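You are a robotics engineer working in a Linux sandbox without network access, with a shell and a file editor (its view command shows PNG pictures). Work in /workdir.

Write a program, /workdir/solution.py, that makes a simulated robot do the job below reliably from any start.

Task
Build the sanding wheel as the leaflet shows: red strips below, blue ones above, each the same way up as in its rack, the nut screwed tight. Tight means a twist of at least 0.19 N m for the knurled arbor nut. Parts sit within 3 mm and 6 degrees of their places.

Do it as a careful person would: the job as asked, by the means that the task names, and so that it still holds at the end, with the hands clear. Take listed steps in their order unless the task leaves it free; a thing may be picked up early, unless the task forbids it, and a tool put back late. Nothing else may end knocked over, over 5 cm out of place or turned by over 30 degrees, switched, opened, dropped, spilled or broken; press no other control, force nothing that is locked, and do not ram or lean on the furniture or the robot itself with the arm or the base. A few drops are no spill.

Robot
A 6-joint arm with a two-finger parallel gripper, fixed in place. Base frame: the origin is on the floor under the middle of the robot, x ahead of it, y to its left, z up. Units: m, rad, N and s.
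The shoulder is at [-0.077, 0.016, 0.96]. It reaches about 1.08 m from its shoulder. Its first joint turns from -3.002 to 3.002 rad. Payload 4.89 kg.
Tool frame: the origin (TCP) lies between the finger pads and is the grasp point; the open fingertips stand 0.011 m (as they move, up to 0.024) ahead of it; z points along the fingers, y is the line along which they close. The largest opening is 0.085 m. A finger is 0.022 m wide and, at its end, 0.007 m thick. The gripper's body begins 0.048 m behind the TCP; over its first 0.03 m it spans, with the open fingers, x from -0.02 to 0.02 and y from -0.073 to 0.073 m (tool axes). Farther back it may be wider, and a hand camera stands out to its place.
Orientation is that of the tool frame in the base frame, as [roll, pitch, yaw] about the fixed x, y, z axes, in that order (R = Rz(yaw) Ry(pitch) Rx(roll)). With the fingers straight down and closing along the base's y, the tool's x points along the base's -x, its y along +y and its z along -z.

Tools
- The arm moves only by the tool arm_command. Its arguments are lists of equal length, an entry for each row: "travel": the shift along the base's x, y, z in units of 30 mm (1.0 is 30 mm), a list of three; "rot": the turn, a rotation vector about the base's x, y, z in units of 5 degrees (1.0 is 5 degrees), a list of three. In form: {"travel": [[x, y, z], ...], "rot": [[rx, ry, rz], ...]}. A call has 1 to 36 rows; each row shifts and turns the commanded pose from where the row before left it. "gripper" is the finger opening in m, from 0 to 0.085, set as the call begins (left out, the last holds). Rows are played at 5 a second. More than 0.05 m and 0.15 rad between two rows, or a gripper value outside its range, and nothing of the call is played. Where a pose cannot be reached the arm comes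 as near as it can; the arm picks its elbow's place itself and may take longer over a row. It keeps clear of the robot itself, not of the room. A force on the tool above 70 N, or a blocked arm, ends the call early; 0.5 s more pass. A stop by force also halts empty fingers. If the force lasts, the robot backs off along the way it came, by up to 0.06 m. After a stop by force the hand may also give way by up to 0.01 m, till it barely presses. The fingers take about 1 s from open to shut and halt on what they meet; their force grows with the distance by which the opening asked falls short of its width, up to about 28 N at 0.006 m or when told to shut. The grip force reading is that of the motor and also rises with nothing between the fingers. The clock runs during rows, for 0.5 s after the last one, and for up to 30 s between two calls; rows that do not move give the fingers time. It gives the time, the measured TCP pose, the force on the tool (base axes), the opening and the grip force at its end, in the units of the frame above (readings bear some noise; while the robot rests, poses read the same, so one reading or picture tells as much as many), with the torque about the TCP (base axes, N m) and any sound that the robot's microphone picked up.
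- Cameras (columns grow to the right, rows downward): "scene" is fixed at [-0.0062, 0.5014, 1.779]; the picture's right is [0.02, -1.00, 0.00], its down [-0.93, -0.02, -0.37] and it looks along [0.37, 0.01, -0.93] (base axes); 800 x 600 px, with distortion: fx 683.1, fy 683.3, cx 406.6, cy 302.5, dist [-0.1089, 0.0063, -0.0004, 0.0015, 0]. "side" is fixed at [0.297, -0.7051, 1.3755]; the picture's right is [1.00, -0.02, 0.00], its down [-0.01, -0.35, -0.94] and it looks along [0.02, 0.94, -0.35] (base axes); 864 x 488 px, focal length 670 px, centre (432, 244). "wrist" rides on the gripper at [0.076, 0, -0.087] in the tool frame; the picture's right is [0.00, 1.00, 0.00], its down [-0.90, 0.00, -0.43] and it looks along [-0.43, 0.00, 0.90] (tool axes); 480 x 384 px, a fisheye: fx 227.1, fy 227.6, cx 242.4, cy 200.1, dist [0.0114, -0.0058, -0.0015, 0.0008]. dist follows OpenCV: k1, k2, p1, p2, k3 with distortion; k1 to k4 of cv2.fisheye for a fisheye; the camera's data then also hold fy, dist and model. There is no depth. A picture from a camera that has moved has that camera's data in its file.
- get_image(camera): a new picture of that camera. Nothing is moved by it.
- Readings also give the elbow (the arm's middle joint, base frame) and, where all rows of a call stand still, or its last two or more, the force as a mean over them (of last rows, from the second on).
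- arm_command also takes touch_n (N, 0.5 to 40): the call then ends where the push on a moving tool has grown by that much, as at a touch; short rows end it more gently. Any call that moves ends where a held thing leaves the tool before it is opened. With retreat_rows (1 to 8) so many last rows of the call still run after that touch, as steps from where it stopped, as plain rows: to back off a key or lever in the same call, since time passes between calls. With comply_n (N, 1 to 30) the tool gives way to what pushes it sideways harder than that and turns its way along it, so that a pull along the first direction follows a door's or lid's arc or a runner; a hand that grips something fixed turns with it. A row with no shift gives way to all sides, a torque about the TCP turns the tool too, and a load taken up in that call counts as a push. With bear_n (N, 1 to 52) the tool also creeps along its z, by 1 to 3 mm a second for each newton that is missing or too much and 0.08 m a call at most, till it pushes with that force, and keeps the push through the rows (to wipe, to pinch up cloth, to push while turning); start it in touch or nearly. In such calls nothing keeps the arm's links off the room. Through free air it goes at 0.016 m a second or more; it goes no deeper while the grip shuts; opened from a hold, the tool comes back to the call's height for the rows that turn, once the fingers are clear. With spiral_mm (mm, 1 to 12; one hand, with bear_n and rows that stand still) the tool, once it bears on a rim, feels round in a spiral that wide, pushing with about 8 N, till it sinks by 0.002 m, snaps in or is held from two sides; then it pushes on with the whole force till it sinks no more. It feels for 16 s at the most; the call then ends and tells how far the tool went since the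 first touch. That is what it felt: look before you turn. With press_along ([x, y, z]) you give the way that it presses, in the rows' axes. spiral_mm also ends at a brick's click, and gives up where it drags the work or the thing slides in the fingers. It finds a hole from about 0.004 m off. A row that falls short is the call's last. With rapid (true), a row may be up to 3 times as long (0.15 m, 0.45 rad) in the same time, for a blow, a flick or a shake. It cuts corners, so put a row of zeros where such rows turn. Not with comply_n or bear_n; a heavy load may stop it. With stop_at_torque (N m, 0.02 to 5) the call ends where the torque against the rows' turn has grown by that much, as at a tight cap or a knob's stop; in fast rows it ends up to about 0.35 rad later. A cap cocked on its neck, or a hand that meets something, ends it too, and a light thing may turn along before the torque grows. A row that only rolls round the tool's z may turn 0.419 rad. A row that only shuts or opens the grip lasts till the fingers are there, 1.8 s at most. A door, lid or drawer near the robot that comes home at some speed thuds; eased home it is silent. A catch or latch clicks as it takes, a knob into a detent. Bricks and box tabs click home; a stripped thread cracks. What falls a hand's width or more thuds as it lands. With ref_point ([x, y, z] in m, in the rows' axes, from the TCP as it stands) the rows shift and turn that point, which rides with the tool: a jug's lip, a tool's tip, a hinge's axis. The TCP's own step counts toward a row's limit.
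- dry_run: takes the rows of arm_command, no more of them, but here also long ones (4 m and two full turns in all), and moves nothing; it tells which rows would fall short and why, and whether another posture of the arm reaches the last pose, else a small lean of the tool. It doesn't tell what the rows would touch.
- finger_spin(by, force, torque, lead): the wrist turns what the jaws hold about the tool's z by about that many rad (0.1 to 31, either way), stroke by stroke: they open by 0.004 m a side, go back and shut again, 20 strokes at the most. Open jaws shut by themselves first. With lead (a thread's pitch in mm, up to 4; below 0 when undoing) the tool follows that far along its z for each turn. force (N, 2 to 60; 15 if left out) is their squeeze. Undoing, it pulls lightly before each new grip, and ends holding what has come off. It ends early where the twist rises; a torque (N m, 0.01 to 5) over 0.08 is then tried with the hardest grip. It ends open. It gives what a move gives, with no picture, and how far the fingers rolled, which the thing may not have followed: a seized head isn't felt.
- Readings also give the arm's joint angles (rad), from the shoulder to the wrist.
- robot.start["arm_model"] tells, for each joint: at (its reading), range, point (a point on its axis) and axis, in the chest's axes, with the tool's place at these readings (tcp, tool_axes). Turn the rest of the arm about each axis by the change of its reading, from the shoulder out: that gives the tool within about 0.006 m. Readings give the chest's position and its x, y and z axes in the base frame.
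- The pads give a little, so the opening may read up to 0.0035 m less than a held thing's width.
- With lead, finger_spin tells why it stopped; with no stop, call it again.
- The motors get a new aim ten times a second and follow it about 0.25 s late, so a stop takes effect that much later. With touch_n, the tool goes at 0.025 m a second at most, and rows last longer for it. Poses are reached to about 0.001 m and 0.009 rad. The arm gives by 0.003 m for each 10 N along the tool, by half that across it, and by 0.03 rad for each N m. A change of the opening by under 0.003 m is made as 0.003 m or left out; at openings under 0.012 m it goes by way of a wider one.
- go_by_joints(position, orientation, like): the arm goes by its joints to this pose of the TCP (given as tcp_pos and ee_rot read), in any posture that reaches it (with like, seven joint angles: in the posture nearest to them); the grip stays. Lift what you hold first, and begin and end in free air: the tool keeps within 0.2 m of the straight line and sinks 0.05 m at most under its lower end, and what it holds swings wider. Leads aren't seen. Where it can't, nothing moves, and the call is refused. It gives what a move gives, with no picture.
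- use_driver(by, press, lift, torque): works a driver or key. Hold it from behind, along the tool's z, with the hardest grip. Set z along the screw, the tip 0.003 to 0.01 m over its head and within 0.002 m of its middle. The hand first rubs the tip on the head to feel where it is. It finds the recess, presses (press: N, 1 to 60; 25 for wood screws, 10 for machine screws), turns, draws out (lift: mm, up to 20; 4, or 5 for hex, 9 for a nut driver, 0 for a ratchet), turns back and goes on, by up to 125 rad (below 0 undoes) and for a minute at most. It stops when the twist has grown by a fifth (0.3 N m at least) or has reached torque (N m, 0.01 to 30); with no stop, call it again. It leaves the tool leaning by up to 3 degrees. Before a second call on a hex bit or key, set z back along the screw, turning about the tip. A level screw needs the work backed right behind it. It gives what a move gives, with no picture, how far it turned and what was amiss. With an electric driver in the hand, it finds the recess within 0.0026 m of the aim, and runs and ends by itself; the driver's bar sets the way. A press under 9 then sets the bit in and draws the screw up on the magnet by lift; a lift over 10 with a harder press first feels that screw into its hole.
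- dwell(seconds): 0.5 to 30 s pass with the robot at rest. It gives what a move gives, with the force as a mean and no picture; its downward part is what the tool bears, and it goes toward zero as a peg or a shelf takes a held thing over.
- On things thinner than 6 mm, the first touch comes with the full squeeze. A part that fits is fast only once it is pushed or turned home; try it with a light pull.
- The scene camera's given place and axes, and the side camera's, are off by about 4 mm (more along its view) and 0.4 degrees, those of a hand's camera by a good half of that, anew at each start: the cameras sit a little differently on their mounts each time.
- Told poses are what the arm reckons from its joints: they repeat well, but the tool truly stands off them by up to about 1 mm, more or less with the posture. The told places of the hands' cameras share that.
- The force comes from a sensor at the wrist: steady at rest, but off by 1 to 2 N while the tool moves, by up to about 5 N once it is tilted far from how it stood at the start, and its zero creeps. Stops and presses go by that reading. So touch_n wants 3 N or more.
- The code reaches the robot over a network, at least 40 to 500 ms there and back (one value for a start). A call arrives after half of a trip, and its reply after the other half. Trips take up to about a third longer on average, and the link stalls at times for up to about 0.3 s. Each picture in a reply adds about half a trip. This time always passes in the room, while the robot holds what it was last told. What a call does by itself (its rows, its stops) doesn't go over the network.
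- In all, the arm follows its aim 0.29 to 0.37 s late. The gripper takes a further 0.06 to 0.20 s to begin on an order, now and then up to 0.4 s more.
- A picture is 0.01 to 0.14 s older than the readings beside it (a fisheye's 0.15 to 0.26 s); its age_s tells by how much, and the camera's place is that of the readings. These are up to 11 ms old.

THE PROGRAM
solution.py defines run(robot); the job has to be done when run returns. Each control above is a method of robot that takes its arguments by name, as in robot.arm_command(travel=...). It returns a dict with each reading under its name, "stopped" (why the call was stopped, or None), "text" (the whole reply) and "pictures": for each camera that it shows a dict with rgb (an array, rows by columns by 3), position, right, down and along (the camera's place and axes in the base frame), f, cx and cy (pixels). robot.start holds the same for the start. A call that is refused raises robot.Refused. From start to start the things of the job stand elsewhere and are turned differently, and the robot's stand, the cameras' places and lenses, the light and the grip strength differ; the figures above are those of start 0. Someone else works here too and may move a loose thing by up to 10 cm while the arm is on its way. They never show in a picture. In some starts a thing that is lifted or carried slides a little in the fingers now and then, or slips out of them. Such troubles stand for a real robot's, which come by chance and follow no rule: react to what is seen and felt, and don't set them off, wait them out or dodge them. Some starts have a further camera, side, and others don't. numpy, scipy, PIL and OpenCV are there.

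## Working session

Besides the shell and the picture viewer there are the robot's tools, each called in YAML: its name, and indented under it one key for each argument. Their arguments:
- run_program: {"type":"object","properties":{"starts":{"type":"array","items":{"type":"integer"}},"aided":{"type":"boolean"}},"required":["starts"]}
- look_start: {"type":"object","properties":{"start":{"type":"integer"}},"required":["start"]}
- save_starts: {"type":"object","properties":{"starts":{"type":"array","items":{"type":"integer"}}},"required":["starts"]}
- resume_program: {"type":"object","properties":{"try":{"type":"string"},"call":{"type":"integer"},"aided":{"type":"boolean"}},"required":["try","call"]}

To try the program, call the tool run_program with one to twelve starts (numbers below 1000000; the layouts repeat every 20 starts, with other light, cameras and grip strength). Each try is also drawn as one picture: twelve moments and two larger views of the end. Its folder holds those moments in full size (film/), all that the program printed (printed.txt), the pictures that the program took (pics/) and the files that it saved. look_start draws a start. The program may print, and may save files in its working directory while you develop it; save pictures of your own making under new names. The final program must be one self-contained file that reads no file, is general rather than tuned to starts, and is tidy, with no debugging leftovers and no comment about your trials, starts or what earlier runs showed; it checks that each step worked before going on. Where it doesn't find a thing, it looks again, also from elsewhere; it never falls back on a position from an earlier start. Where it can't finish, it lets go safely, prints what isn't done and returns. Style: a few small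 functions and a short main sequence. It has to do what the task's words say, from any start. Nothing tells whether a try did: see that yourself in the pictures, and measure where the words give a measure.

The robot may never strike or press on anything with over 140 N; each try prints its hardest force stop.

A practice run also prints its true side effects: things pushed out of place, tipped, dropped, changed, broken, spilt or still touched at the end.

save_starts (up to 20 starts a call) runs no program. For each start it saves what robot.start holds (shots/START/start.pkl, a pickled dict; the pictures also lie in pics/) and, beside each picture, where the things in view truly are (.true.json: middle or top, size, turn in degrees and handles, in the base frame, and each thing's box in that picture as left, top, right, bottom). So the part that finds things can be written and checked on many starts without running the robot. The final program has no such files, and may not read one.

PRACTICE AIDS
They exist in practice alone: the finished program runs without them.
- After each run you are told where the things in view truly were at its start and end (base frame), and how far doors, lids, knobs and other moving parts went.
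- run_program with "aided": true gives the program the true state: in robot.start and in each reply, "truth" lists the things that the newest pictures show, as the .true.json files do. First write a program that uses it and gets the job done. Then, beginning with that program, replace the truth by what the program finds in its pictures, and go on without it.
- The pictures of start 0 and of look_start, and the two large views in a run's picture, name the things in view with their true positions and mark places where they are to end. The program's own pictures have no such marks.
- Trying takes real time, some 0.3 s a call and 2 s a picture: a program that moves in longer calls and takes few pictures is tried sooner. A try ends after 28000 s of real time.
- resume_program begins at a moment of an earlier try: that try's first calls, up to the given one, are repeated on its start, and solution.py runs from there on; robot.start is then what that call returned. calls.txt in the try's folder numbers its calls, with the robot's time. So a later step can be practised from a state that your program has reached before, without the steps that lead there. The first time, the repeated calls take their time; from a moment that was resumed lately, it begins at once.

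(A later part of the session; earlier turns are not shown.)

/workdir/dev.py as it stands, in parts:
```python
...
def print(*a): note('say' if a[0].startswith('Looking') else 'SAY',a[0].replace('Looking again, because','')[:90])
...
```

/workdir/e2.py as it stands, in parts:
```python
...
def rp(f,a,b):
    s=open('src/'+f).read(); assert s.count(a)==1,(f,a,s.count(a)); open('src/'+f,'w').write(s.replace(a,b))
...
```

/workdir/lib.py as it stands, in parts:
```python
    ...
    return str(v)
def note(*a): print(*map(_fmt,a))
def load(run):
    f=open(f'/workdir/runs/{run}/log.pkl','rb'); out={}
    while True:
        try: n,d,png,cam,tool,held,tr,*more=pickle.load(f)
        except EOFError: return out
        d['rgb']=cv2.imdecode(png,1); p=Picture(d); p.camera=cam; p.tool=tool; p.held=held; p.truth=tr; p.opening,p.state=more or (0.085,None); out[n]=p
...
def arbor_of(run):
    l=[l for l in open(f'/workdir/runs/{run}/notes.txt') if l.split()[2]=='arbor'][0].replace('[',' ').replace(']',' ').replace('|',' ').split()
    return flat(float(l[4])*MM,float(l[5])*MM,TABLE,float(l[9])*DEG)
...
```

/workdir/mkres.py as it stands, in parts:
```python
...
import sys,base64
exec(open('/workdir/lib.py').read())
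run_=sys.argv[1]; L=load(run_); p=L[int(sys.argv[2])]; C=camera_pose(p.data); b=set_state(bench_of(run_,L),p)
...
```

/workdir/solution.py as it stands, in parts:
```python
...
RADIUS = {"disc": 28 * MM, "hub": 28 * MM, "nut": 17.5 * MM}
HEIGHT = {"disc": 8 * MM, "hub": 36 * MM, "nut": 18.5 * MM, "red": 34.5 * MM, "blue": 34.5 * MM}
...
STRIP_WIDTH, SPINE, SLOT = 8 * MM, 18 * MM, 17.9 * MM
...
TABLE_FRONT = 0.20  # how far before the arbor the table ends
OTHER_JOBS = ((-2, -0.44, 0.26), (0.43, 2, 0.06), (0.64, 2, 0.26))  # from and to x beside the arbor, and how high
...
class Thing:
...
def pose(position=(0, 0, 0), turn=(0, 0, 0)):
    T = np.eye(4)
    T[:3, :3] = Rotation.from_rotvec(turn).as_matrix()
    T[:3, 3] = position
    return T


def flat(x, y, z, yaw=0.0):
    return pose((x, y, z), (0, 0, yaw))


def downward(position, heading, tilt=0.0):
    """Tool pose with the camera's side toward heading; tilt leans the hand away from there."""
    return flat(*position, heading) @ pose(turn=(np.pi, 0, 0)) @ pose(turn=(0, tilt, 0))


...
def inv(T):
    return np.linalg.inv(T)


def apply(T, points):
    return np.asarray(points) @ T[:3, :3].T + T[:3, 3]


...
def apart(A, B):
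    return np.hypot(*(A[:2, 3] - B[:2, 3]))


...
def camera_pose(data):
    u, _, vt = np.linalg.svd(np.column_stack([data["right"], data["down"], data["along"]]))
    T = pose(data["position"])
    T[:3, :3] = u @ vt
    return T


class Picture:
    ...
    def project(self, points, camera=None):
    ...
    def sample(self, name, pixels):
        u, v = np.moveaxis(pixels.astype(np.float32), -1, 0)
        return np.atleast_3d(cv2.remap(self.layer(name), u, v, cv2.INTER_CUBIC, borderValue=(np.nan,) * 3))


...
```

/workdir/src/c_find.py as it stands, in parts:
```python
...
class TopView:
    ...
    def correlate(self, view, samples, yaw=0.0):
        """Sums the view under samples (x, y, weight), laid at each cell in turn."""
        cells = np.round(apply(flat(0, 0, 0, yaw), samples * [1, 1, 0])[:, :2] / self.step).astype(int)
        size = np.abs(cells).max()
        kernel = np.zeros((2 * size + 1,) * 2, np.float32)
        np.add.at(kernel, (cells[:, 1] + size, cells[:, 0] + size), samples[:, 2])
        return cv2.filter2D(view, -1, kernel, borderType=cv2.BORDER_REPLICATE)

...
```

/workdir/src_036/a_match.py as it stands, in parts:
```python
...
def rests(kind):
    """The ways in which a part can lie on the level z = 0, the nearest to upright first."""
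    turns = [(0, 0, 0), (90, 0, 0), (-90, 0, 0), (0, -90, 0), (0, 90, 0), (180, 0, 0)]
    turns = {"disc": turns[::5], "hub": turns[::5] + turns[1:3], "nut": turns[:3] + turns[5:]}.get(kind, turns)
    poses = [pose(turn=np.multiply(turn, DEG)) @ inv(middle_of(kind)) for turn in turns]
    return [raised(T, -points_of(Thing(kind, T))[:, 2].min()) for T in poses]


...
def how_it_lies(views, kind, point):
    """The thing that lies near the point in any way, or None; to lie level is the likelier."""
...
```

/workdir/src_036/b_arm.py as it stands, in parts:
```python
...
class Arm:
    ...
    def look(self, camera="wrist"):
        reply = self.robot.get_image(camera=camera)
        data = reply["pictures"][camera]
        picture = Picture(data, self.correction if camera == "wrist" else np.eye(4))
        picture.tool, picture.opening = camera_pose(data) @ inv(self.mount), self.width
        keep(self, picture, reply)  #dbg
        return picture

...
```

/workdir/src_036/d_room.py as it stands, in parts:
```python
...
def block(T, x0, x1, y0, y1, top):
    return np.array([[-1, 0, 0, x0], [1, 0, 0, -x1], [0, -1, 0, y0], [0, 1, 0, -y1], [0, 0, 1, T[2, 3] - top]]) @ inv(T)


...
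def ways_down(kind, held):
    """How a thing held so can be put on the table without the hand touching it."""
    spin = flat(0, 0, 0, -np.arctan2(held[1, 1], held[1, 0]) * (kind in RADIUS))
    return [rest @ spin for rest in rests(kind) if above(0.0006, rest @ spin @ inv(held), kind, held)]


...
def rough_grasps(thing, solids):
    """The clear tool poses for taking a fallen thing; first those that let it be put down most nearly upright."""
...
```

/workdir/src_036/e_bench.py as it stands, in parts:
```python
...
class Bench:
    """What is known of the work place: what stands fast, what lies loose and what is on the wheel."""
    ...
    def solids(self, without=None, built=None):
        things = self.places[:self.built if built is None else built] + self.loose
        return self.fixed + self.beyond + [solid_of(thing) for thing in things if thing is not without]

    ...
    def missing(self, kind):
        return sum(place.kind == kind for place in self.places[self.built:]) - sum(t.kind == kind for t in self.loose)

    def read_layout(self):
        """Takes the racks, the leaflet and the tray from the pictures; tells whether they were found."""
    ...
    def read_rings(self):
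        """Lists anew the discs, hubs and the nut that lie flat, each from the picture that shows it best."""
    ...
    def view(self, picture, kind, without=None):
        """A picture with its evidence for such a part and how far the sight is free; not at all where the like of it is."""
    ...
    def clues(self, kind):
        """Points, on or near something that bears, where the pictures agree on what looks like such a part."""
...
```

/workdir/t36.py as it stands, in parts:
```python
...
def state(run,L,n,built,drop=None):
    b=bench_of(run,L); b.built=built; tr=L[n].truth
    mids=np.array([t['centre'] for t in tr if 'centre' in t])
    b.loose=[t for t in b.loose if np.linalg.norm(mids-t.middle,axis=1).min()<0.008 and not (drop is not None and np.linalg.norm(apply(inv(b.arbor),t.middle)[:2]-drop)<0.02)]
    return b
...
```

```bash
cd /workdir && for f in src/[a-z]_*.py; do awk -v f=$f 'length>120 && !/#dbg/{print f":"FNR": "$0}' $f; done
```

```text
src/a_match.py:54:         faces = [(np.where(normal, normal / 2, cells), 0 * cells + normal) for normal in np.vstack([np.eye(3), -np.eye(3)])]
src/a_match.py:82:     distances, seen = np.linalg.norm(rays, axis=2), cv2.remap(maps, np.float32(picture.project(points)), None, cv2.INTER_LINEAR)
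src/a_match.py:85:     return np.array([(angles * np.where(hidden, -0.5, np.where(body, seen[..., 1], seen[..., 0]))).sum(1), angles.sum(1)])
src/a_match.py:119:     return np.clip(np.nan_to_num(np.diff(picture.sample("log", picture.project(lines)).mean((1, 2)))[0] / 60), -0.2, 0.2)
src/a_match.py:133:     poses = [match(views, "hub", [pose(point, lean) @ inv(middle_of("hub"))], (9, 9, 6, 0, 0, 0), 100, 6)[0] for lean in leans]
src/a_match.py:157:         fits = [match(views, kind, [tumbled(kind, T, a * DEG)], (1, 1, 0, 0, 0, 1), rounds=4) for a in range(0, 360, step)]
src/c_find.py:45:         score = sum(self.correlate(field / norm, np.column_stack([radius * np.cos(t), radius * np.sin(t), wave / len(t)]))
src/c_find.py:93:         sides = [patch(s * (x + d) - 4, s * (x + d) + 4, y - 4, y + 4, -np.sign(d) / 8) for s in (-1, 1) for d in (-6, 6)]
src/c_find.py:140:         guesses = [G @ flat(0, 0, 0, yaw * DEG) for G in (thing.pose, T) for yaw in range(0, 60 if kind == "hub" else 1, 15)]
src/d_room.py:67:     sides = np.array([unit(yaw_of(thing.pose) + k * np.pi / 8) for k in range(16)] + [(0, 0, 1)] + [(0, 0, -1)] * closed)
src/d_room.py:125:     cells = np.array(list(itertools.product(*[np.linspace(-0.5, 0.5, 9)] * 3))) * (kind not in RADIUS, kind not in RADIUS, 1)
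src/d_room.py:129:         frame = downward(thing.middle, np.arctan2(axis[1], axis[0]) + np.pi / 2) @ pose(turn=(-np.arcsin(axis[2]), 0, 0))
src/e_bench.py:6:     """Where the parts go, in the leaflet's order; the slots far from a rack are filled first, those at the back last."""
src/e_bench.py:13:             slots = [arbor @ flat(0, 0, z - HEIGHT["hub"] + HEIGHT[kind], k * np.pi / 3) @ flat(SLOT, 0, 0) for k in range(6)]
src/e_bench.py:26:         self.sides = np.array([arbor[:3, :3] @ unit(-k * np.pi / 3) for k in range(4)])  # right, before and left of the wheel
src/e_bench.py:59:         self.beyond = [np.vstack([block(leaflet, -half, half, -0.003, 1, top), face]), block(self.arbor, -2, 2, back, 1, 2)]
src/e_bench.py:79:             guesses = [T @ flat(0, 0, 0, yaw * DEG) for T in guesses for yaw in range(0, 60 if kind == "hub" else 1, 20)]
src/e_bench.py:113:             if self.missing(thing.kind) and all(apart(thing.pose, ring.pose) > RADIUS[thing.kind] + RADIUS[ring.kind] - 0.008
src/e_bench.py:119:         """A picture with its evidence for such a part and how far the sight is free; not at all where the like of it is."""
src/e_bench.py:135:         grid = np.mgrid[OTHER_JOBS[0][1]:OTHER_JOBS[1][0]:0.006, -TABLE_FRONT:0.3:0.006, 0.005:0.2:0.01].reshape(3, -1).T
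src/e_bench.py:139:             blobs = ndimage.gaussian_filter(np.maximum(maps[..., 1], 0) * (maps[..., 2] > 0), RADIUS.get(kind, 0.012) / 0.004)
src/e_bench.py:140:             blob, free = (ndimage.map_coordinates(m, picture.project(points).T[::-1], order=1) for m in (blobs, maps[..., 2]))
src/f_moves.py:71:     """Looks at a point from near by and from several sides, and lists the part if it lies there or sits on the wheel."""
src/f_moves.py:188:     for rest, choosy, spot in itertools.product(ways_down(kind, arm.held.pose) or rests(kind)[:1], (True, False), spots):
src/f_moves.py:268:     """Carries a strip low round the front of the wheel, where it cannot fall far or out of reach, to its slot's side."""
```

```bash
cd /workdir && cp solution.py /tmp/before.py && python3 - <<'E'
exec(open('/workdir/e2.py').read())
rp('a_match.py','''0 * cells + normal) for normal in np.vstack''','''0 * cells + normal)
                 for normal in np.vstack''')
rp('a_match.py','''    distances, seen = np.linalg.norm(rays, axis=2), cv2.remap(maps, np.float32(picture.project(points)), None, cv2.INTER_LINEAR)
''','''    distances = np.linalg.norm(rays, axis=2)
    seen = cv2.remap(maps, np.float32(picture.project(points)), None, cv2.INTER_LINEAR)
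''')
rp('a_match.py','''    return np.array([(angles * np.where(hidden, -0.5, np.where(body, seen[..., 1], seen[..., 0]))).sum(1), angles.sum(1)])
''','''    likeness = np.where(hidden, -0.5, np.where(body, seen[..., 1], seen[..., 0]))
    return np.array([(angles * likeness).sum(1), angles.sum(1)])
''')
rp('a_match.py','''    return np.clip(np.nan_to_num(np.diff(picture.sample("log", picture.project(lines)).mean((1, 2)))[0] / 60), -0.2, 0.2)
''','''    neck, spine = picture.sample("log", picture.project(lines)).mean((1, 2))
    return np.clip(np.nan_to_num((spine - neck) / 60), -0.2, 0.2)
''')
rp('a_match.py','''100, 6)[0] for lean in leans]''','''100, 6)[0]
             for lean in leans]''')
rp('a_match.py','''rounds=4) for a in range(0, 360, step)]''','''rounds=4)
                for a in range(0, 360, step)]''')
rp('c_find.py','''        score = sum(self.correlate(field / norm, np.column_stack([radius * np.cos(t), radius * np.sin(t), wave / len(t)]))
''','''        x, y = radius * np.cos(t), radius * np.sin(t)
        score = sum(self.correlate(field / norm, np.column_stack([x, y, wave / len(t)]))
''')
rp('c_find.py','''-np.sign(d) / 8) for s in''','''-np.sign(d) / 8)
                 for s in''')
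rp('c_find.py','''for G in (thing.pose, T) for yaw in''','''for G in (thing.pose, T)
                   for yaw in''')
rp('d_room.py','''for k in range(16)] + [(0, 0, 1)] + [(0, 0, -1)] * closed)''','''for k in range(16)]
                     + [(0, 0, 1)] + [(0, 0, -1)] * closed)''')
rp('d_room.py','''    cells = np.array(list(itertools.product(*[np.linspace(-0.5, 0.5, 9)] * 3))) * (kind not in RADIUS, kind not in RADIUS, 1)
''','''    cells = np.array(list(itertools.product(np.linspace(-0.5, 0.5, 9), repeat=3)))
    cells *= (0, 0, 1) if kind in RADIUS else 1
''')
rp('d_room.py','''        frame = downward(thing.middle, np.arctan2(axis[1], axis[0]) + np.pi / 2) @ pose(turn=(-np.arcsin(axis[2]), 0, 0))
''','''        heading = np.arctan2(axis[1], axis[0]) + np.pi / 2
        frame = downward(thing.middle, heading) @ pose(turn=(-np.arcsin(axis[2]), 0, 0))
''')
rp('e_bench.py','''"""Where the parts go, in the leaflet's order; the slots far from a rack are filled first, those at the back last."""''','''"""Where the parts go, in the leaflet's order; slots far from the rack come first, those at the back last."""''')
rp('e_bench.py','''            slots = [arbor @ flat(0, 0, z - HEIGHT["hub"] + HEIGHT[kind], k * np.pi / 3) @ flat(SLOT, 0, 0) for k in range(6)]
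''','''            top = z - HEIGHT["hub"] + HEIGHT[kind]
            slots = [arbor @ flat(0, 0, top, k * np.pi / 3) @ flat(SLOT, 0, 0) for k in range(6)]
''')
rp('e_bench.py','''  # right, before and left of the wheel''','''  # from right to left in front''')
rp('e_bench.py','''top), face]), block(self.arbor, -2, 2, back, 1, 2)]''','''top), face]),
                       block(self.arbor, -2, 2, back, 1, 2)]''')
rp('e_bench.py','''for T in guesses for yaw in range(0, 60 if''','''for T in guesses
                       for yaw in range(0, 60 if''')
rp('e_bench.py','''            if self.missing(thing.kind) and all(apart(thing.pose, ring.pose) > RADIUS[thing.kind] + RADIUS[ring.kind] - 0.008
                                                for ring in self.loose if ring.kind in RADIUS):
''','''            overlaps = any(apart(thing.pose, ring.pose) <= RADIUS[thing.kind] + RADIUS[ring.kind] - 0.008
                           for ring in self.loose if ring.kind in RADIUS)
            if self.missing(thing.kind) and not overlaps:
''')
rp('e_bench.py','''"""A picture with its evidence for such a part and how far the sight is free; not at all where the like of it is."""''','''"""A picture with its evidence for such a part and how far the sight is free, known look-alikes left out."""''')
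rp('e_bench.py','''        grid = np.mgrid[OTHER_JOBS[0][1]:OTHER_JOBS[1][0]:0.006, -TABLE_FRONT:0.3:0.006, 0.005:0.2:0.01].reshape(3, -1).T
        points = apply(self.arbor, grid)
''','''        grid = np.mgrid[OTHER_JOBS[0][1]:OTHER_JOBS[1][0]:0.006, -TABLE_FRONT:0.3:0.006, 0.005:0.2:0.01]
        points = apply(self.arbor, grid.reshape(3, -1).T)
''')
rp('e_bench.py','''            blobs = ndimage.gaussian_filter(np.maximum(maps[..., 1], 0) * (maps[..., 2] > 0), RADIUS.get(kind, 0.012) / 0.004)
            blob, free = (ndimage.map_coordinates(m, picture.project(points).T[::-1], order=1) for m in (blobs, maps[..., 2]))
''','''            body, pixels = np.maximum(maps[..., 1], 0) * (maps[..., 2] > 0), picture.project(points).T[::-1]
            blobs = ndimage.gaussian_filter(body, RADIUS.get(kind, 0.012) / 0.004)
            blob, free = (ndimage.map_coordinates(layer, pixels, order=1) for layer in (blobs, maps[..., 2]))
''')
rp('f_moves.py','''"""Looks at a point from near by and from several sides, and lists the part if it lies there or sits on the wheel."""''','''"""Looks closely at a point from several sides, and lists the part if it lies there or sits on the wheel."""''')
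rp('f_moves.py','''    for rest, choosy, spot in itertools.product(ways_down(kind, arm.held.pose) or rests(kind)[:1], (True, False), spots):
''','''    ways = ways_down(kind, arm.held.pose) or rests(kind)[:1]
    for rest, choosy, spot in itertools.product(ways, (True, False), spots):
''')
rp('f_moves.py','''"""Carries a strip low round the front of the wheel, where it cannot fall far or out of reach, to its slot's side."""''','''"""Carries a strip to its slot's side, low round the front of the wheel, where it would fall within reach."""''')
rp('b_arm.py','''    def look(self, camera="wrist"):
        reply = self.robot.get_image(camera=camera)
        data = reply["pictures"][camera]
        picture = Picture(data, self.correction if camera == "wrist" else np.eye(4))
        picture.tool, picture.opening = camera_pose(data) @ inv(self.mount), self.width
''','''    def look(self):
        reply = self.robot.get_image(camera="wrist")
        picture = Picture(reply["pictures"]["wrist"], self.correction)
        picture.tool, picture.opening = camera_pose(picture.data) @ inv(self.mount), self.width
''')
E
./build.sh final; awk 'length>120' solution.py | wc -l
cat > t83.py <<'E'
import importlib.util,pickle,sys,numpy as np,cv2,warnings; warnings.simplefilter('ignore')
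def mod(n,f):
    s=importlib.util.spec_from_file_location(n,f); m=importlib.util.module_from_spec(s); sys.modules[n]=m; s.loader.exec_module(m); return m
A,B=mod('A','/tmp/before.py'),mod('B','/workdir/solution.py')
exec(open('/workdir/lib.py').read().replace("def note(*a): print(*map(_fmt,a))","def note(*a): pass"))
run='038_start134'; L=load(run); arb=arbor_of(run); out=[]
ns=[int(l.split()[1][1:]) for l in open(f'runs/{run}/notes.txt') if l.split()[2]=='lies']; print(ns)
for M in (A,B):
    def P(n):
        q=M.Picture(L[n].data); q.camera=L[n].camera.copy(); q.tool=L[n].tool; q.opening=L[n].opening; return q
    b=M.Bench(arb); b.pictures=[P(8),P(9),P(10)]; b.read_layout(); b.read_rings(); r=[t.pose for t in b.loose]+[t.pose for t in b.places]+b.beyond
    n=ns[0]; b.built=L[n].state[0]; b.loose=[M.Thing(*t) for t in L[n].state[1]]; b.pictures=[P(k) for k in range(44,53)]
    c=list(b.clues('red')); t=M.how_it_lies([b.view(P(k),'red') for k in (n-2,n-1,n)],'red',c[0]); r+=c+[t.pose]+M.rough_grasps(t,b.solids())[:5]
    h=M.Thing('hub',arb@M.flat(0.2,-0.12,0)@M.rests('hub')[2]); r+=M.rough_grasps(h,b.solids())[:5]; out.append(r)
print(len(out[0]),len(out[1]),max(np.abs(np.array(a)-b).max() for a,b in zip(*out)))
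E
python3 t83.py
```

```text
1487 solution.py
0
[56, 76]
57 57 0.0
```

```bash
cd /workdir && cp -r src src_039 && cp solution.py final_039.py && md5sum solution.py
```

```text
6af13b74cb54a2fd6d14bb38fd1a1095  solution.py
```

run_program:
  starts: [200,201,202,203,204,205,206,207,208,209]

```text
start 200: the program ran to its end; ended at 977 s after 550 calls; force stops 0; side effects: none; picture: runs/039_start200/film.png
truly, at the start (base frame, m): flange disc middle [0.249, 0.616, 0.744], turned 27.0 degrees; flange disc middle [0.318, 0.532, 0.744], turned 100.0 degrees; flange disc middle [0.37, 0.449, 0.744], turned -15.0 degrees; slotted hub middle [0.112, 0.631, 0.758], turned -23.0 degrees; long sanding strip middle [0.276, 0.728, 0.763], turned 45.0 degrees; long sanding strip middle [0.303, 0.702, 0.763], turned 45.0 degrees; long sanding strip middle [0.33, 0.675, 0.763], turned 45.0 degrees; long sanding strip middle [0.356, 0.648, 0.763], turned 45.0 degrees; long sanding strip middle [0.383, 0.621, 0.763], turned 45.0 degrees; long sanding strip middle [0.41, 0.594, 0.763], turned 45.0 degrees; slotted hub middle [0.462, 0.24, 0.758], turned -13.0 degrees; short sanding strip middle [0.521, 0.459, 0.763], turned 43.0 degrees; short sanding strip middle [0.547, 0.431, 0.763], turned 43.0 degrees; short sanding strip middle [0.573, 0.404, 0.763], turned 43.0 degrees; short sanding strip middle [0.599, 0.376, 0.763], turned 43.0 degrees; short sanding strip middle [0.625, 0.349, 0.763], turned 43.0 degrees
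truly, at the end (base frame, m): flange disc middle [0.446, 0.502, 0.902], turned -4.0 degrees; flange disc middle [0.446, 0.502, 0.858], turned 25.0 degrees; flange disc middle [0.446, 0.502, 0.814], turned 120.0 degrees; slotted hub middle [0.445, 0.502, 0.88], turned -46.0 degrees; long sanding strip middle [0.457, 0.544, 0.835], turned 74.0 degrees; long sanding strip middle [0.487, 0.513, 0.835], turned 14.0 degrees; long sanding strip middle [0.416, 0.533, 0.835], turned 134.0 degrees; long sanding strip middle [0.404, 0.492, 0.835], turned -166.0 degrees; long sanding strip middle [0.434, 0.461, 0.835], turned -106.0 degrees; long sanding strip middle [0.476, 0.471, 0.835], turned -46.0 degrees; slotted hub middle [0.446, 0.502, 0.836], turned 14.0 degrees; short sanding strip middle [0.435, 0.468, 0.879], turned -107.0 degrees; short sanding strip middle [0.42, 0.528, 0.879], turned 134.0 degrees; short sanding strip middle [0.41, 0.493, 0.879], turned -166.0 degrees; short sanding strip middle [0.471, 0.477, 0.879], turned -42.0 degrees; short sanding strip middle [0.455, 0.537, 0.879], turned 74.0 degrees
The wheel is built and the nut is tight.

start 201: the program ran to its end; ended at 965 s after 563 calls; force stops 0; side effects: none; picture: runs/039_start201/film.png
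truly, at the start (base frame, m): flange disc middle [0.41, 0.545, 0.744], turned 164.0 degrees; flange disc middle [0.417, 0.797, 0.744], turned 123.0 degrees; flange disc middle [0.599, 0.347, 0.744], turned -142.0 degrees; slotted hub middle [0.448, 0.378, 0.758], turned 66.0 degrees; long sanding strip middle [0.393, 0.692, 0.763], turned 45.0 degrees; long sanding strip middle [0.419, 0.665, 0.763], turned 45.0 degrees; long sanding strip middle [0.446, 0.638, 0.763], turned 45.0 degrees; long sanding strip middle [0.473, 0.611, 0.763], turned 45.0 degrees; long sanding strip middle [0.5, 0.584, 0.763], turned 45.0 degrees; long sanding strip middle [0.526, 0.557, 0.763], turned 45.0 degrees; slotted hub middle [0.642, 0.186, 0.758], turned -160.0 degrees; short sanding strip middle [0.642, 0.452, 0.763], turned 43.0 degrees; short sanding strip middle [0.668, 0.425, 0.763], turned 43.0 degrees; short sanding strip middle [0.694, 0.397, 0.763], turned 43.0 degrees; short sanding strip middle [0.72, 0.369, 0.763], turned 43.0 degrees; short sanding strip middle [0.746, 0.341, 0.763], turned 43.0 degrees
truly, at the end (base frame, m): flange disc middle [0.551, 0.467, 0.858], turned 134.0 degrees; flange disc middle [0.551, 0.467, 0.902], turned 137.0 degrees; flange disc middle [0.551, 0.467, 0.814], turned -128.0 degrees; slotted hub middle [0.551, 0.467, 0.836], turned 136.0 degrees; long sanding strip middle [0.562, 0.508, 0.835], turned 76.0 degrees; long sanding strip middle [0.593, 0.478, 0.835], turned 16.0 degrees; long sanding strip middle [0.521, 0.496, 0.835], turned 136.0 degrees; long sanding strip middle [0.51, 0.455, 0.835], turned -164.0 degrees; long sanding strip middle [0.541, 0.425, 0.835], turned -104.0 degrees; long sanding strip middle [0.582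, 0.437, 0.835], turned -44.0 degrees; slotted hub middle [0.552, 0.467, 0.88], turned -107.0 degrees; short sanding strip middle [0.542, 0.432, 0.879], turned -107.0 degrees; short sanding strip middle [0.526, 0.492, 0.879], turned 134.0 degrees; short sanding strip middle [0.517, 0.458, 0.879], turned -167.0 degrees; short sanding strip middle [0.576, 0.44, 0.879], turned -47.0 degrees; short sanding strip middle [0.561, 0.501, 0.879], turned 76.0 degrees
The wheel is built and the nut is tight.

start 202: the program ran to its end; ended at 1076 s after 631 calls; force stops 0; side effects: none; picture: runs/039_start202/film.png
truly, at the start (base frame, m): flange disc middle [0.281, 0.607, 0.744], turned 13.0 degrees; flange disc middle [0.487, 0.4, 0.744], turned -20.0 degrees; flange disc middle [0.645, 0.294, 0.744], turned 35.0 degrees; slotted hub middle [0.383, 0.441, 0.758], turned 132.0 degrees; long sanding strip middle [0.347, 0.728, 0.763], turned 45.0 degrees; long sanding strip middle [0.373, 0.702, 0.763], turned 45.0 degrees; long sanding strip middle [0.4, 0.675, 0.763], turned 45.0 degrees; long sanding strip middle [0.427, 0.648, 0.763], turned 45.0 degrees; long sanding strip middle [0.454, 0.621, 0.763], turned 45.0 degrees; long sanding strip middle [0.481, 0.594, 0.763], turned 45.0 degrees; slotted hub middle [0.407, 0.538, 0.758], turned -41.0 degrees; short sanding strip middle [0.598, 0.468, 0.763], turned 44.0 degrees; short sanding strip middle [0.625, 0.44, 0.763], turned 44.0 degrees; short sanding strip middle [0.651, 0.413, 0.763], turned 44.0 degrees; short sanding strip middle [0.677, 0.385, 0.763], turned 44.0 degrees; short sanding strip middle [0.703, 0.358, 0.763], turned 44.0 degrees
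truly, at the end (base frame, m): flange disc middle [0.516, 0.502, 0.902], turned -32.0 degrees; flange disc middle [0.516, 0.502, 0.814], turned 69.0 degrees; flange disc middle [0.517, 0.502, 0.858], turned 34.0 degrees; slotted hub middle [0.517, 0.502, 0.88], turned 75.0 degrees; long sanding strip middle [0.528, 0.543, 0.835], turned 74.0 degrees; long sanding strip middle [0.558, 0.513, 0.835], turned 14.0 degrees; long sanding strip middle [0.486, 0.533, 0.835], turned 133.0 degrees; long sanding strip middle [0.474, 0.492, 0.835], turned -166.0 degrees; long sanding strip middle [0.504, 0.461, 0.835], turned -107.0 degrees; long sanding strip middle [0.546, 0.471, 0.835], turned -47.0 degrees; slotted hub middle [0.516, 0.502, 0.836], turned -47.0 degrees; short sanding strip middle [0.482, 0.493, 0.879], turned -165.0 degrees; short sanding strip middle [0.491, 0.528, 0.879], turned 135.0 degrees; short sanding strip middle [0.507, 0.468, 0.879], turned -105.0 degrees; short sanding strip middle [0.542, 0.477, 0.879], turned -44.0 degrees; short sanding strip middle [0.526, 0.537, 0.879], turned 75.0 degrees
Looking again, because the blue part is not in the fingers.
The wheel is built and the nut is tight.

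start 203: the program ran to its end; ended at 960 s after 561 calls; force stops 0; side effects: none; picture: runs/039_start203/film.png
truly, at the start (base frame, m): flange disc middle [0.279, 0.443, 0.744], turned 18.0 degrees; flange disc middle [0.187, 0.63, 0.744], turned 1.0 degrees; flange disc middle [0.525, 0.246, 0.744], turned 128.0 degrees; slotted hub middle [0.446, 0.371, 0.758], turned -14.0 degrees; long sanding strip middle [0.316, 0.697, 0.763], turned 45.0 degrees; long sanding strip middle [0.343, 0.671, 0.763], turned 45.0 degrees; long sanding strip middle [0.37, 0.644, 0.763], turned 45.0 degrees; long sanding strip middle [0.397, 0.617, 0.763], turned 45.0 degrees; long sanding strip middle [0.424, 0.59, 0.763], turned 45.0 degrees; long sanding strip middle [0.451, 0.564, 0.763], turned 45.0 degrees; slotted hub middle [0.38, 0.499, 0.758], turned 99.0 degrees; short sanding strip middle [0.564, 0.426, 0.763], turned 52.0 degrees; short sanding strip middle [0.594, 0.403, 0.763], turned 52.0 degrees; short sanding strip middle [0.624, 0.38, 0.763], turned 52.0 degrees; short sanding strip middle [0.654, 0.356, 0.763], turned 52.0 degrees; short sanding strip middle [0.684, 0.333, 0.763], turned 52.0 degrees
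truly, at the end (base frame, m): flange disc middle [0.481, 0.466, 0.814], turned 17.0 degrees; flange disc middle [0.481, 0.466, 0.902], turned 75.0 degrees; flange disc middle [0.481, 0.467, 0.858], turned 142.0 degrees; slotted hub middle [0.481, 0.467, 0.836], turned 77.0 degrees; long sanding strip middle [0.49, 0.508, 0.835], turned 77.0 degrees; long sanding strip middle [0.522, 0.479, 0.835], turned 17.0 degrees; long sanding strip middle [0.45, 0.496, 0.835], turned 137.0 degrees; long sanding strip middle [0.44, 0.454, 0.835], turned -163.0 degrees; long sanding strip middle [0.471, 0.425, 0.835], turned -103.0 degrees; long sanding strip middle [0.512, 0.437, 0.835], turned -43.0 degrees; slotted hub middle [0.481, 0.467, 0.88], turned -44.0 degrees; short sanding strip middle [0.49, 0.502, 0.879], turned 76.0 degrees; short sanding strip middle [0.455, 0.492, 0.879], turned 136.0 degrees; short sanding strip middle [0.446, 0.457, 0.879], turned -164.0 degrees; short sanding strip middle [0.472, 0.432, 0.879], turned -104.0 degrees; short sanding strip middle [0.507, 0.442, 0.879], turned -44.0 degrees
The wheel is built and the nut is tight.

start 204: the program ran to its end; ended at 1299 s after 633 calls; force stops 0; side effects: none; picture: runs/039_start204/film.png
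truly, at the start (base frame, m): flange disc middle [0.188, 0.578, 0.744], turned 87.0 degrees; flange disc middle [0.321, 0.434, 0.744], turned 123.0 degrees; flange disc middle [0.613, 0.207, 0.744], turned 116.0 degrees; slotted hub middle [0.529, 0.137, 0.758], turned 45.0 degrees; long sanding strip middle [0.236, 0.679, 0.763], turned 48.0 degrees; long sanding strip middle [0.264, 0.654, 0.763], turned 48.0 degrees; long sanding strip middle [0.293, 0.628, 0.763], turned 48.0 degrees; long sanding strip middle [0.321, 0.603, 0.763], turned 48.0 degrees; long sanding strip middle [0.349, 0.577, 0.763], turned 48.0 degrees; long sanding strip middle [0.377, 0.552, 0.763], turned 48.0 degrees; slotted hub middle [0.444, 0.314, 0.758], turned 168.0 degrees; short sanding strip middle [0.538, 0.396, 0.763], turned 45.0 degrees; short sanding strip middle [0.564, 0.369, 0.763], turned 45.0 degrees; short sanding strip middle [0.591, 0.342, 0.763], turned 45.0 degrees; short sanding strip middle [0.618, 0.316, 0.763], turned 45.0 degrees; short sanding strip middle [0.645, 0.289, 0.763], turned 45.0 degrees
truly, at the end (base frame, m): flange disc middle [0.445, 0.432, 0.902], turned 118.0 degrees; flange disc middle [0.446, 0.432, 0.814], turned 64.0 degrees; flange disc middle [0.446, 0.431, 0.858], turned 151.0 degrees; slotted hub middle [0.445, 0.432, 0.88], turned 76.0 degrees; long sanding strip middle [0.457, 0.473, 0.835], turned 74.0 degrees; long sanding strip middle [0.487, 0.442, 0.835], turned 14.0 degrees; long sanding strip middle [0.416, 0.463, 0.835], turned 134.0 degrees; long sanding strip middle [0.404, 0.422, 0.835], turned -166.0 degrees; long sanding strip middle [0.433, 0.39, 0.835], turned -106.0 degrees; long sanding strip middle [0.475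, 0.401, 0.835], turned -46.0 degrees; slotted hub middle [0.446, 0.432, 0.836], turned -166.0 degrees; short sanding strip middle [0.411, 0.422, 0.879], turned -164.0 degrees; short sanding strip middle [0.42, 0.457, 0.879], turned 136.0 degrees; short sanding strip middle [0.436, 0.397, 0.879], turned -104.0 degrees; short sanding strip middle [0.471, 0.406, 0.879], turned -44.0 degrees; short sanding strip middle [0.454, 0.466, 0.879], turned 76.0 degrees
Looking again, because the blue part is not in the fingers.
The wheel is built and the nut is tight.

start 205: the program ran to its end; ended at 1131 s after 570 calls; force stops 0; side effects: none; picture: runs/039_start205/film.png
truly, at the start (base frame, m): flange disc middle [0.226, 0.34, 0.744], turned 146.0 degrees; flange disc middle [0.327, 0.376, 0.744], turned -56.0 degrees; flange disc middle [0.396, 0.325, 0.744], turned 134.0 degrees; slotted hub middle [0.375, 0.229, 0.758], turned 99.0 degrees; long sanding strip middle [0.263, 0.587, 0.763], turned 48.0 degrees; long sanding strip middle [0.291, 0.561, 0.763], turned 48.0 degrees; long sanding strip middle [0.319, 0.536, 0.763], turned 48.0 degrees; long sanding strip middle [0.348, 0.511, 0.763], turned 48.0 degrees; long sanding strip middle [0.376, 0.485, 0.763], turned 48.0 degrees; long sanding strip middle [0.404, 0.46, 0.763], turned 48.0 degrees; slotted hub middle [0.462, 0.191, 0.758], turned 141.0 degrees; short sanding strip middle [0.536, 0.31, 0.763], turned 33.0 degrees; short sanding strip middle [0.557, 0.279, 0.763], turned 33.0 degrees; short sanding strip middle [0.578, 0.247, 0.763], turned 33.0 degrees; short sanding strip middle [0.599, 0.215, 0.763], turned 33.0 degrees; short sanding strip middle [0.62, 0.183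, 0.763], turned 33.0 degrees
truly, at the end (base frame, m): flange disc middle [0.446, 0.36, 0.902], turned 117.0 degrees; flange disc middle [0.445, 0.361, 0.858], turned -161.0 degrees; flange disc middle [0.446, 0.361, 0.814], turned -80.0 degrees; slotted hub middle [0.445, 0.361, 0.836], turned 77.0 degrees; long sanding strip middle [0.455, 0.403, 0.835], turned 77.0 degrees; long sanding strip middle [0.486, 0.374, 0.835], turned 20.0 degrees; long sanding strip middle [0.414, 0.39, 0.835], turned 137.0 degrees; long sanding strip middle [0.404, 0.348, 0.835], turned -163.0 degrees; long sanding strip middle [0.435, 0.319, 0.835], turned -103.0 degrees; long sanding strip middle [0.477, 0.331, 0.835], turned -43.0 degrees; slotted hub middle [0.446, 0.36, 0.88], turned 134.0 degrees; short sanding strip middle [0.42, 0.386, 0.879], turned 135.0 degrees; short sanding strip middle [0.411, 0.352, 0.879], turned -165.0 degrees; short sanding strip middle [0.436, 0.326, 0.879], turned -106.0 degrees; short sanding strip middle [0.471, 0.335, 0.879], turned -46.0 degrees; short sanding strip middle [0.456, 0.395, 0.879], turned 74.0 degrees
The wheel is built and the nut is tight.

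start 206: the program ran to its end; ended at 1149 s after 739 calls; force stops 0; side effects: none; picture: runs/039_start206/film.png
truly, at the start (base frame, m): flange disc middle [0.209, 0.439, 0.744], turned 53.0 degrees; flange disc middle [0.166, 0.54, 0.744], turned -38.0 degrees; flange disc middle [0.568, 0.124, 0.744], turned 175.0 degrees; slotted hub middle [0.407, 0.351, 0.758], turned -149.0 degrees; long sanding strip middle [0.254, 0.596, 0.763], turned 53.0 degrees; long sanding strip middle [0.284, 0.573, 0.763], turned 53.0 degrees; long sanding strip middle [0.314, 0.55, 0.763], turned 53.0 degrees; long sanding strip middle [0.345, 0.527, 0.763], turned 53.0 degrees; long sanding strip middle [0.375, 0.505, 0.763], turned 53.0 degrees; long sanding strip middle [0.405, 0.482, 0.763], turned 53.0 degrees; slotted hub middle [0.305, 0.409, 0.758], turned -115.0 degrees; short sanding strip middle [0.542, 0.344, 0.763], turned 32.0 degrees; short sanding strip middle [0.562, 0.311, 0.763], turned 32.0 degrees; short sanding strip middle [0.583, 0.279, 0.763], turned 32.0 degrees; short sanding strip middle [0.603, 0.247, 0.763], turned 32.0 degrees; short sanding strip middle [0.623, 0.215, 0.763], turned 32.0 degrees
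truly, at the end (base frame, m): flange disc middle [0.48, 0.396, 0.814], turned 7.0 degrees; flange disc middle [0.481, 0.396, 0.902], turned -38.0 degrees; flange disc middle [0.481, 0.397, 0.858], turned -169.0 degrees; slotted hub middle [0.481, 0.396, 0.836], turned 15.0 degrees; long sanding strip middle [0.492, 0.438, 0.835], turned 75.0 degrees; long sanding strip middle [0.522, 0.407, 0.835], turned 15.0 degrees; long sanding strip middle [0.45, 0.427, 0.835], turned 135.0 degrees; long sanding strip middle [0.439, 0.385, 0.835], turned -165.0 degrees; long sanding strip middle [0.47, 0.355, 0.835], turned -105.0 degrees; long sanding strip middle [0.511, 0.366, 0.835], turned -45.0 degrees; slotted hub middle [0.481, 0.396, 0.88], turned -107.0 degrees; short sanding strip middle [0.446, 0.388, 0.879], turned -167.0 degrees; short sanding strip middle [0.471, 0.361, 0.879], turned -108.0 degrees; short sanding strip middle [0.456, 0.422, 0.879], turned 133.0 degrees; short sanding strip middle [0.506, 0.37, 0.879], turned -47.0 degrees; short sanding strip middle [0.491, 0.431, 0.879], turned 74.0 degrees
Looking again, because the fingers met something beside the disc part.
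Looking again, because the disc part is not in the fingers.
Looking again, because the disc part is not where it was.
Looking again, because the disc part is not where it was.
The wheel is built and the nut is tight.

start 207: the program ran to its end; ended at 1181 s after 602 calls; force stops 0; side effects: none; picture: runs/039_start207/film.png
truly, at the start (base frame, m): flange disc middle [0.154, 0.584, 0.744], turned 46.0 degrees; flange disc middle [0.28, 0.395, 0.744], turned 39.0 degrees; flange disc middle [0.481, 0.483, 0.744], turned -118.0 degrees; slotted hub middle [0.212, 0.458, 0.758], turned 42.0 degrees; long sanding strip middle [0.251, 0.678, 0.763], turned 46.0 degrees; long sanding strip middle [0.278, 0.651, 0.763], turned 46.0 degrees; long sanding strip middle [0.306, 0.625, 0.763], turned 46.0 degrees; long sanding strip middle [0.333, 0.598, 0.763], turned 46.0 degrees; long sanding strip middle [0.36, 0.571, 0.763], turned 46.0 degrees; long sanding strip middle [0.387, 0.545, 0.763], turned 46.0 degrees; slotted hub middle [0.476, 0.232, 0.758], turned -53.0 degrees; short sanding strip middle [0.5, 0.347, 0.763], turned 54.0 degrees; short sanding strip middle [0.531, 0.325, 0.763], turned 54.0 degrees; short sanding strip middle [0.561, 0.303, 0.763], turned 54.0 degrees; short sanding strip middle [0.592, 0.281, 0.763], turned 54.0 degrees; short sanding strip middle [0.623, 0.259, 0.763], turned 54.0 degrees
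truly, at the end (base frame, m): flange disc middle [0.445, 0.432, 0.902], turned 91.0 degrees; flange disc middle [0.446, 0.432, 0.858], turned -24.0 degrees; flange disc middle [0.446, 0.432, 0.814], turned -124.0 degrees; slotted hub middle [0.446, 0.431, 0.836], turned 76.0 degrees; long sanding strip middle [0.455, 0.473, 0.835], turned 76.0 degrees; long sanding strip middle [0.487, 0.443, 0.835], turned 16.0 degrees; long sanding strip middle [0.415, 0.461, 0.835], turned 137.0 degrees; long sanding strip middle [0.404, 0.419, 0.835], turned -164.0 degrees; long sanding strip middle [0.435, 0.389, 0.835], turned -104.0 degrees; long sanding strip middle [0.477, 0.402, 0.835], turned -44.0 degrees; slotted hub middle [0.446, 0.431, 0.88], turned -46.0 degrees; short sanding strip middle [0.411, 0.422, 0.879], turned -166.0 degrees; short sanding strip middle [0.421, 0.457, 0.879], turned 134.0 degrees; short sanding strip middle [0.436, 0.397, 0.879], turned -106.0 degrees; short sanding strip middle [0.471, 0.405, 0.879], turned -46.0 degrees; short sanding strip middle [0.456, 0.466, 0.879], turned 74.0 degrees
Looking again, because the hub part is not where it was.
The wheel is built and the nut is tight.

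start 208: the program ran to its end; ended at 1213 s after 798 calls; force stops 0; side effects: none; picture: runs/039_start208/film.png
truly, at the start (base frame, m): flange disc middle [0.314, 0.719, 0.744], turned 145.0 degrees; flange disc middle [0.493, 0.429, 0.744], turned 119.0 degrees; flange disc middle [0.601, 0.293, 0.744], turned 3.0 degrees; slotted hub middle [0.263, 0.636, 0.758], turned -96.0 degrees; long sanding strip middle [0.341, 0.811, 0.763], turned 46.0 degrees; long sanding strip middle [0.368, 0.784, 0.763], turned 46.0 degrees; long sanding strip middle [0.395, 0.758, 0.763], turned 46.0 degrees; long sanding strip middle [0.423, 0.731, 0.763], turned 46.0 degrees; long sanding strip middle [0.45, 0.705, 0.763], turned 46.0 degrees; long sanding strip middle [0.477, 0.679, 0.763], turned 46.0 degrees; slotted hub middle [0.39, 0.531, 0.758], turned 3.0 degrees; short sanding strip middle [0.569, 0.497, 0.763], turned 47.0 degrees; short sanding strip middle [0.596, 0.471, 0.763], turned 47.0 degrees; short sanding strip middle [0.624, 0.445, 0.763], turned 47.0 degrees; short sanding strip middle [0.652, 0.418, 0.763], turned 47.0 degrees; short sanding strip middle [0.679, 0.392, 0.763], turned 47.0 degrees
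truly, at the end (base frame, m): flange disc middle [0.517, 0.572, 0.858], turned -9.0 degrees; flange disc middle [0.516, 0.572, 0.814], turned 104.0 degrees; flange disc middle [0.516, 0.573, 0.902], turned -162.0 degrees; slotted hub middle [0.516, 0.573, 0.88], turned -167.0 degrees; long sanding strip middle [0.529, 0.614, 0.835], turned 74.0 degrees; long sanding strip middle [0.558, 0.584, 0.835], turned 14.0 degrees; long sanding strip middle [0.487, 0.604, 0.835], turned 134.0 degrees; long sanding strip middle [0.475, 0.562, 0.835], turned -166.0 degrees; long sanding strip middle [0.505, 0.531, 0.835], turned -106.0 degrees; long sanding strip middle [0.546, 0.542, 0.835], turned -46.0 degrees; slotted hub middle [0.516, 0.573, 0.836], turned -166.0 degrees; short sanding strip middle [0.492, 0.599, 0.879], turned 132.0 degrees; short sanding strip middle [0.481, 0.565, 0.879], turned -169.0 degrees; short sanding strip middle [0.506, 0.539, 0.879], turned -108.0 degrees; short sanding strip middle [0.541, 0.546, 0.879], turned -47.0 degrees; short sanding strip middle [0.527, 0.607, 0.879], turned 74.0 degrees
Looking again, because the hub part is not in the fingers.
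Looking again, because the red part is not in the fingers.
Looking again, because the disc part is not in the fingers.
Looking again, because the disc part is not in the fingers.
The wheel is built and the nut is tight.

start 209: the program ran to its end; ended at 1353 s after 749 calls; force stops 0; side effects: none; picture: runs/039_start209/film.png
truly, at the start (base frame, m): flange disc middle [0.266, 0.619, 0.744], turned 110.0 degrees; flange disc middle [0.534, 0.341, 0.744], turned -174.0 degrees; flange disc middle [0.588, 0.252, 0.744], turned 73.0 degrees; slotted hub middle [0.362, 0.545, 0.758], turned -62.0 degrees; long sanding strip middle [0.322, 0.737, 0.763], turned 51.0 degrees; long sanding strip middle [0.351, 0.713, 0.763], turned 51.0 degrees; long sanding strip middle [0.381, 0.689, 0.763], turned 51.0 degrees; long sanding strip middle [0.41, 0.665, 0.763], turned 51.0 degrees; long sanding strip middle [0.44, 0.641, 0.763], turned 51.0 degrees; long sanding strip middle [0.469, 0.617, 0.763], turned 51.0 degrees; slotted hub middle [0.246, 0.509, 0.758], turned 104.0 degrees; short sanding strip middle [0.583, 0.439, 0.763], turned 41.0 degrees; short sanding strip middle [0.608, 0.41, 0.763], turned 41.0 degrees; short sanding strip middle [0.633, 0.381, 0.763], turned 41.0 degrees; short sanding strip middle [0.658, 0.352, 0.763], turned 41.0 degrees; short sanding strip middle [0.682, 0.324, 0.763], turned 41.0 degrees
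truly, at the end (base frame, m): flange disc middle [0.516, 0.503, 0.902], turned 124.0 degrees; flange disc middle [0.517, 0.502, 0.814], turned -158.0 degrees; flange disc middle [0.517, 0.502, 0.858], turned 89.0 degrees; slotted hub middle [0.516, 0.502, 0.836], turned -106.0 degrees; long sanding strip middle [0.528, 0.543, 0.835], turned 74.0 degrees; long sanding strip middle [0.558, 0.513, 0.835], turned 14.0 degrees; long sanding strip middle [0.486, 0.533, 0.835], turned 134.0 degrees; long sanding strip middle [0.474, 0.491, 0.835], turned -166.0 degrees; long sanding strip middle [0.504, 0.461, 0.835], turned -106.0 degrees; long sanding strip middle [0.546, 0.471, 0.835], turned -46.0 degrees; slotted hub middle [0.516, 0.502, 0.88], turned 77.0 degrees; short sanding strip middle [0.49, 0.527, 0.879], turned 137.0 degrees; short sanding strip middle [0.482, 0.492, 0.879], turned -163.0 degrees; short sanding strip middle [0.508, 0.467, 0.879], turned -103.0 degrees; short sanding strip middle [0.542, 0.477, 0.879], turned -43.0 degrees; short sanding strip middle [0.525, 0.537, 0.879], turned 76.0 degrees
Looking again, because the disc part is not in the fingers.
Looking again, because the hub part is not in the fingers.
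Looking again, because the blue part is not in the fingers.
The wheel is built and the nut is tight.
```

```bash
cd /workdir && ls runs/039_start200 runs/039_start200/pics | head -20; ls runs/039_start200/pics | wc -l; ls runs/039_start200/pics | tail -12; tail -30 runs/039_start200/calls.txt | cut -c1-150; cat runs/039_start200/printed.txt
```

```text
runs/039_start200:
calls.txt
film
film.png
pics
printed.txt
solution.py

runs/039_start200/pics:
000_scene.json
000_scene.png
000_side.json
000_side.png
000_wrist.json
000_wrist.png
002_wrist.json
002_wrist.png
005_wrist.json
005_wrist.png
007_wrist.json
226
576_wrist.json
576_wrist.png
582_wrist.json
582_wrist.png
587_wrist.json
587_wrist.png
592_wrist.json
592_wrist.png
596_wrist.json
596_wrist.png
600_wrist.json
600_wrist.png
521 836.4 s finger_spin
522 837.9 s arm_command
523 839.5 s arm_command
524 839.6 s get_image
525 842.0 s arm_command
526 908.7 s finger_spin
527 910.3 s arm_command
528 911.9 s arm_command
529 911.9 s get_image
530 914.3 s arm_command
531 951.3 s finger_spin
532 952.9 s arm_command
533 954.4 s arm_command
534 954.5 s get_image
535 954.8 s dry_run
536 956.4 s arm_command
537 959.2 s arm_command
538 959.3 s get_image
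539 959.5 s dry_run
540 960.4 s arm_command
541 964.0 s arm_command
542 964.1 s get_image
543 964.3 s dry_run
544 965.2 s arm_command
545 967.8 s arm_command
546 967.9 s get_image
547 973.8 s arm_command
548 973.9 s dry_run
549 974.9 s arm_command
550 976.6 s arm_command
The wheel is built and the nut is tight.
```

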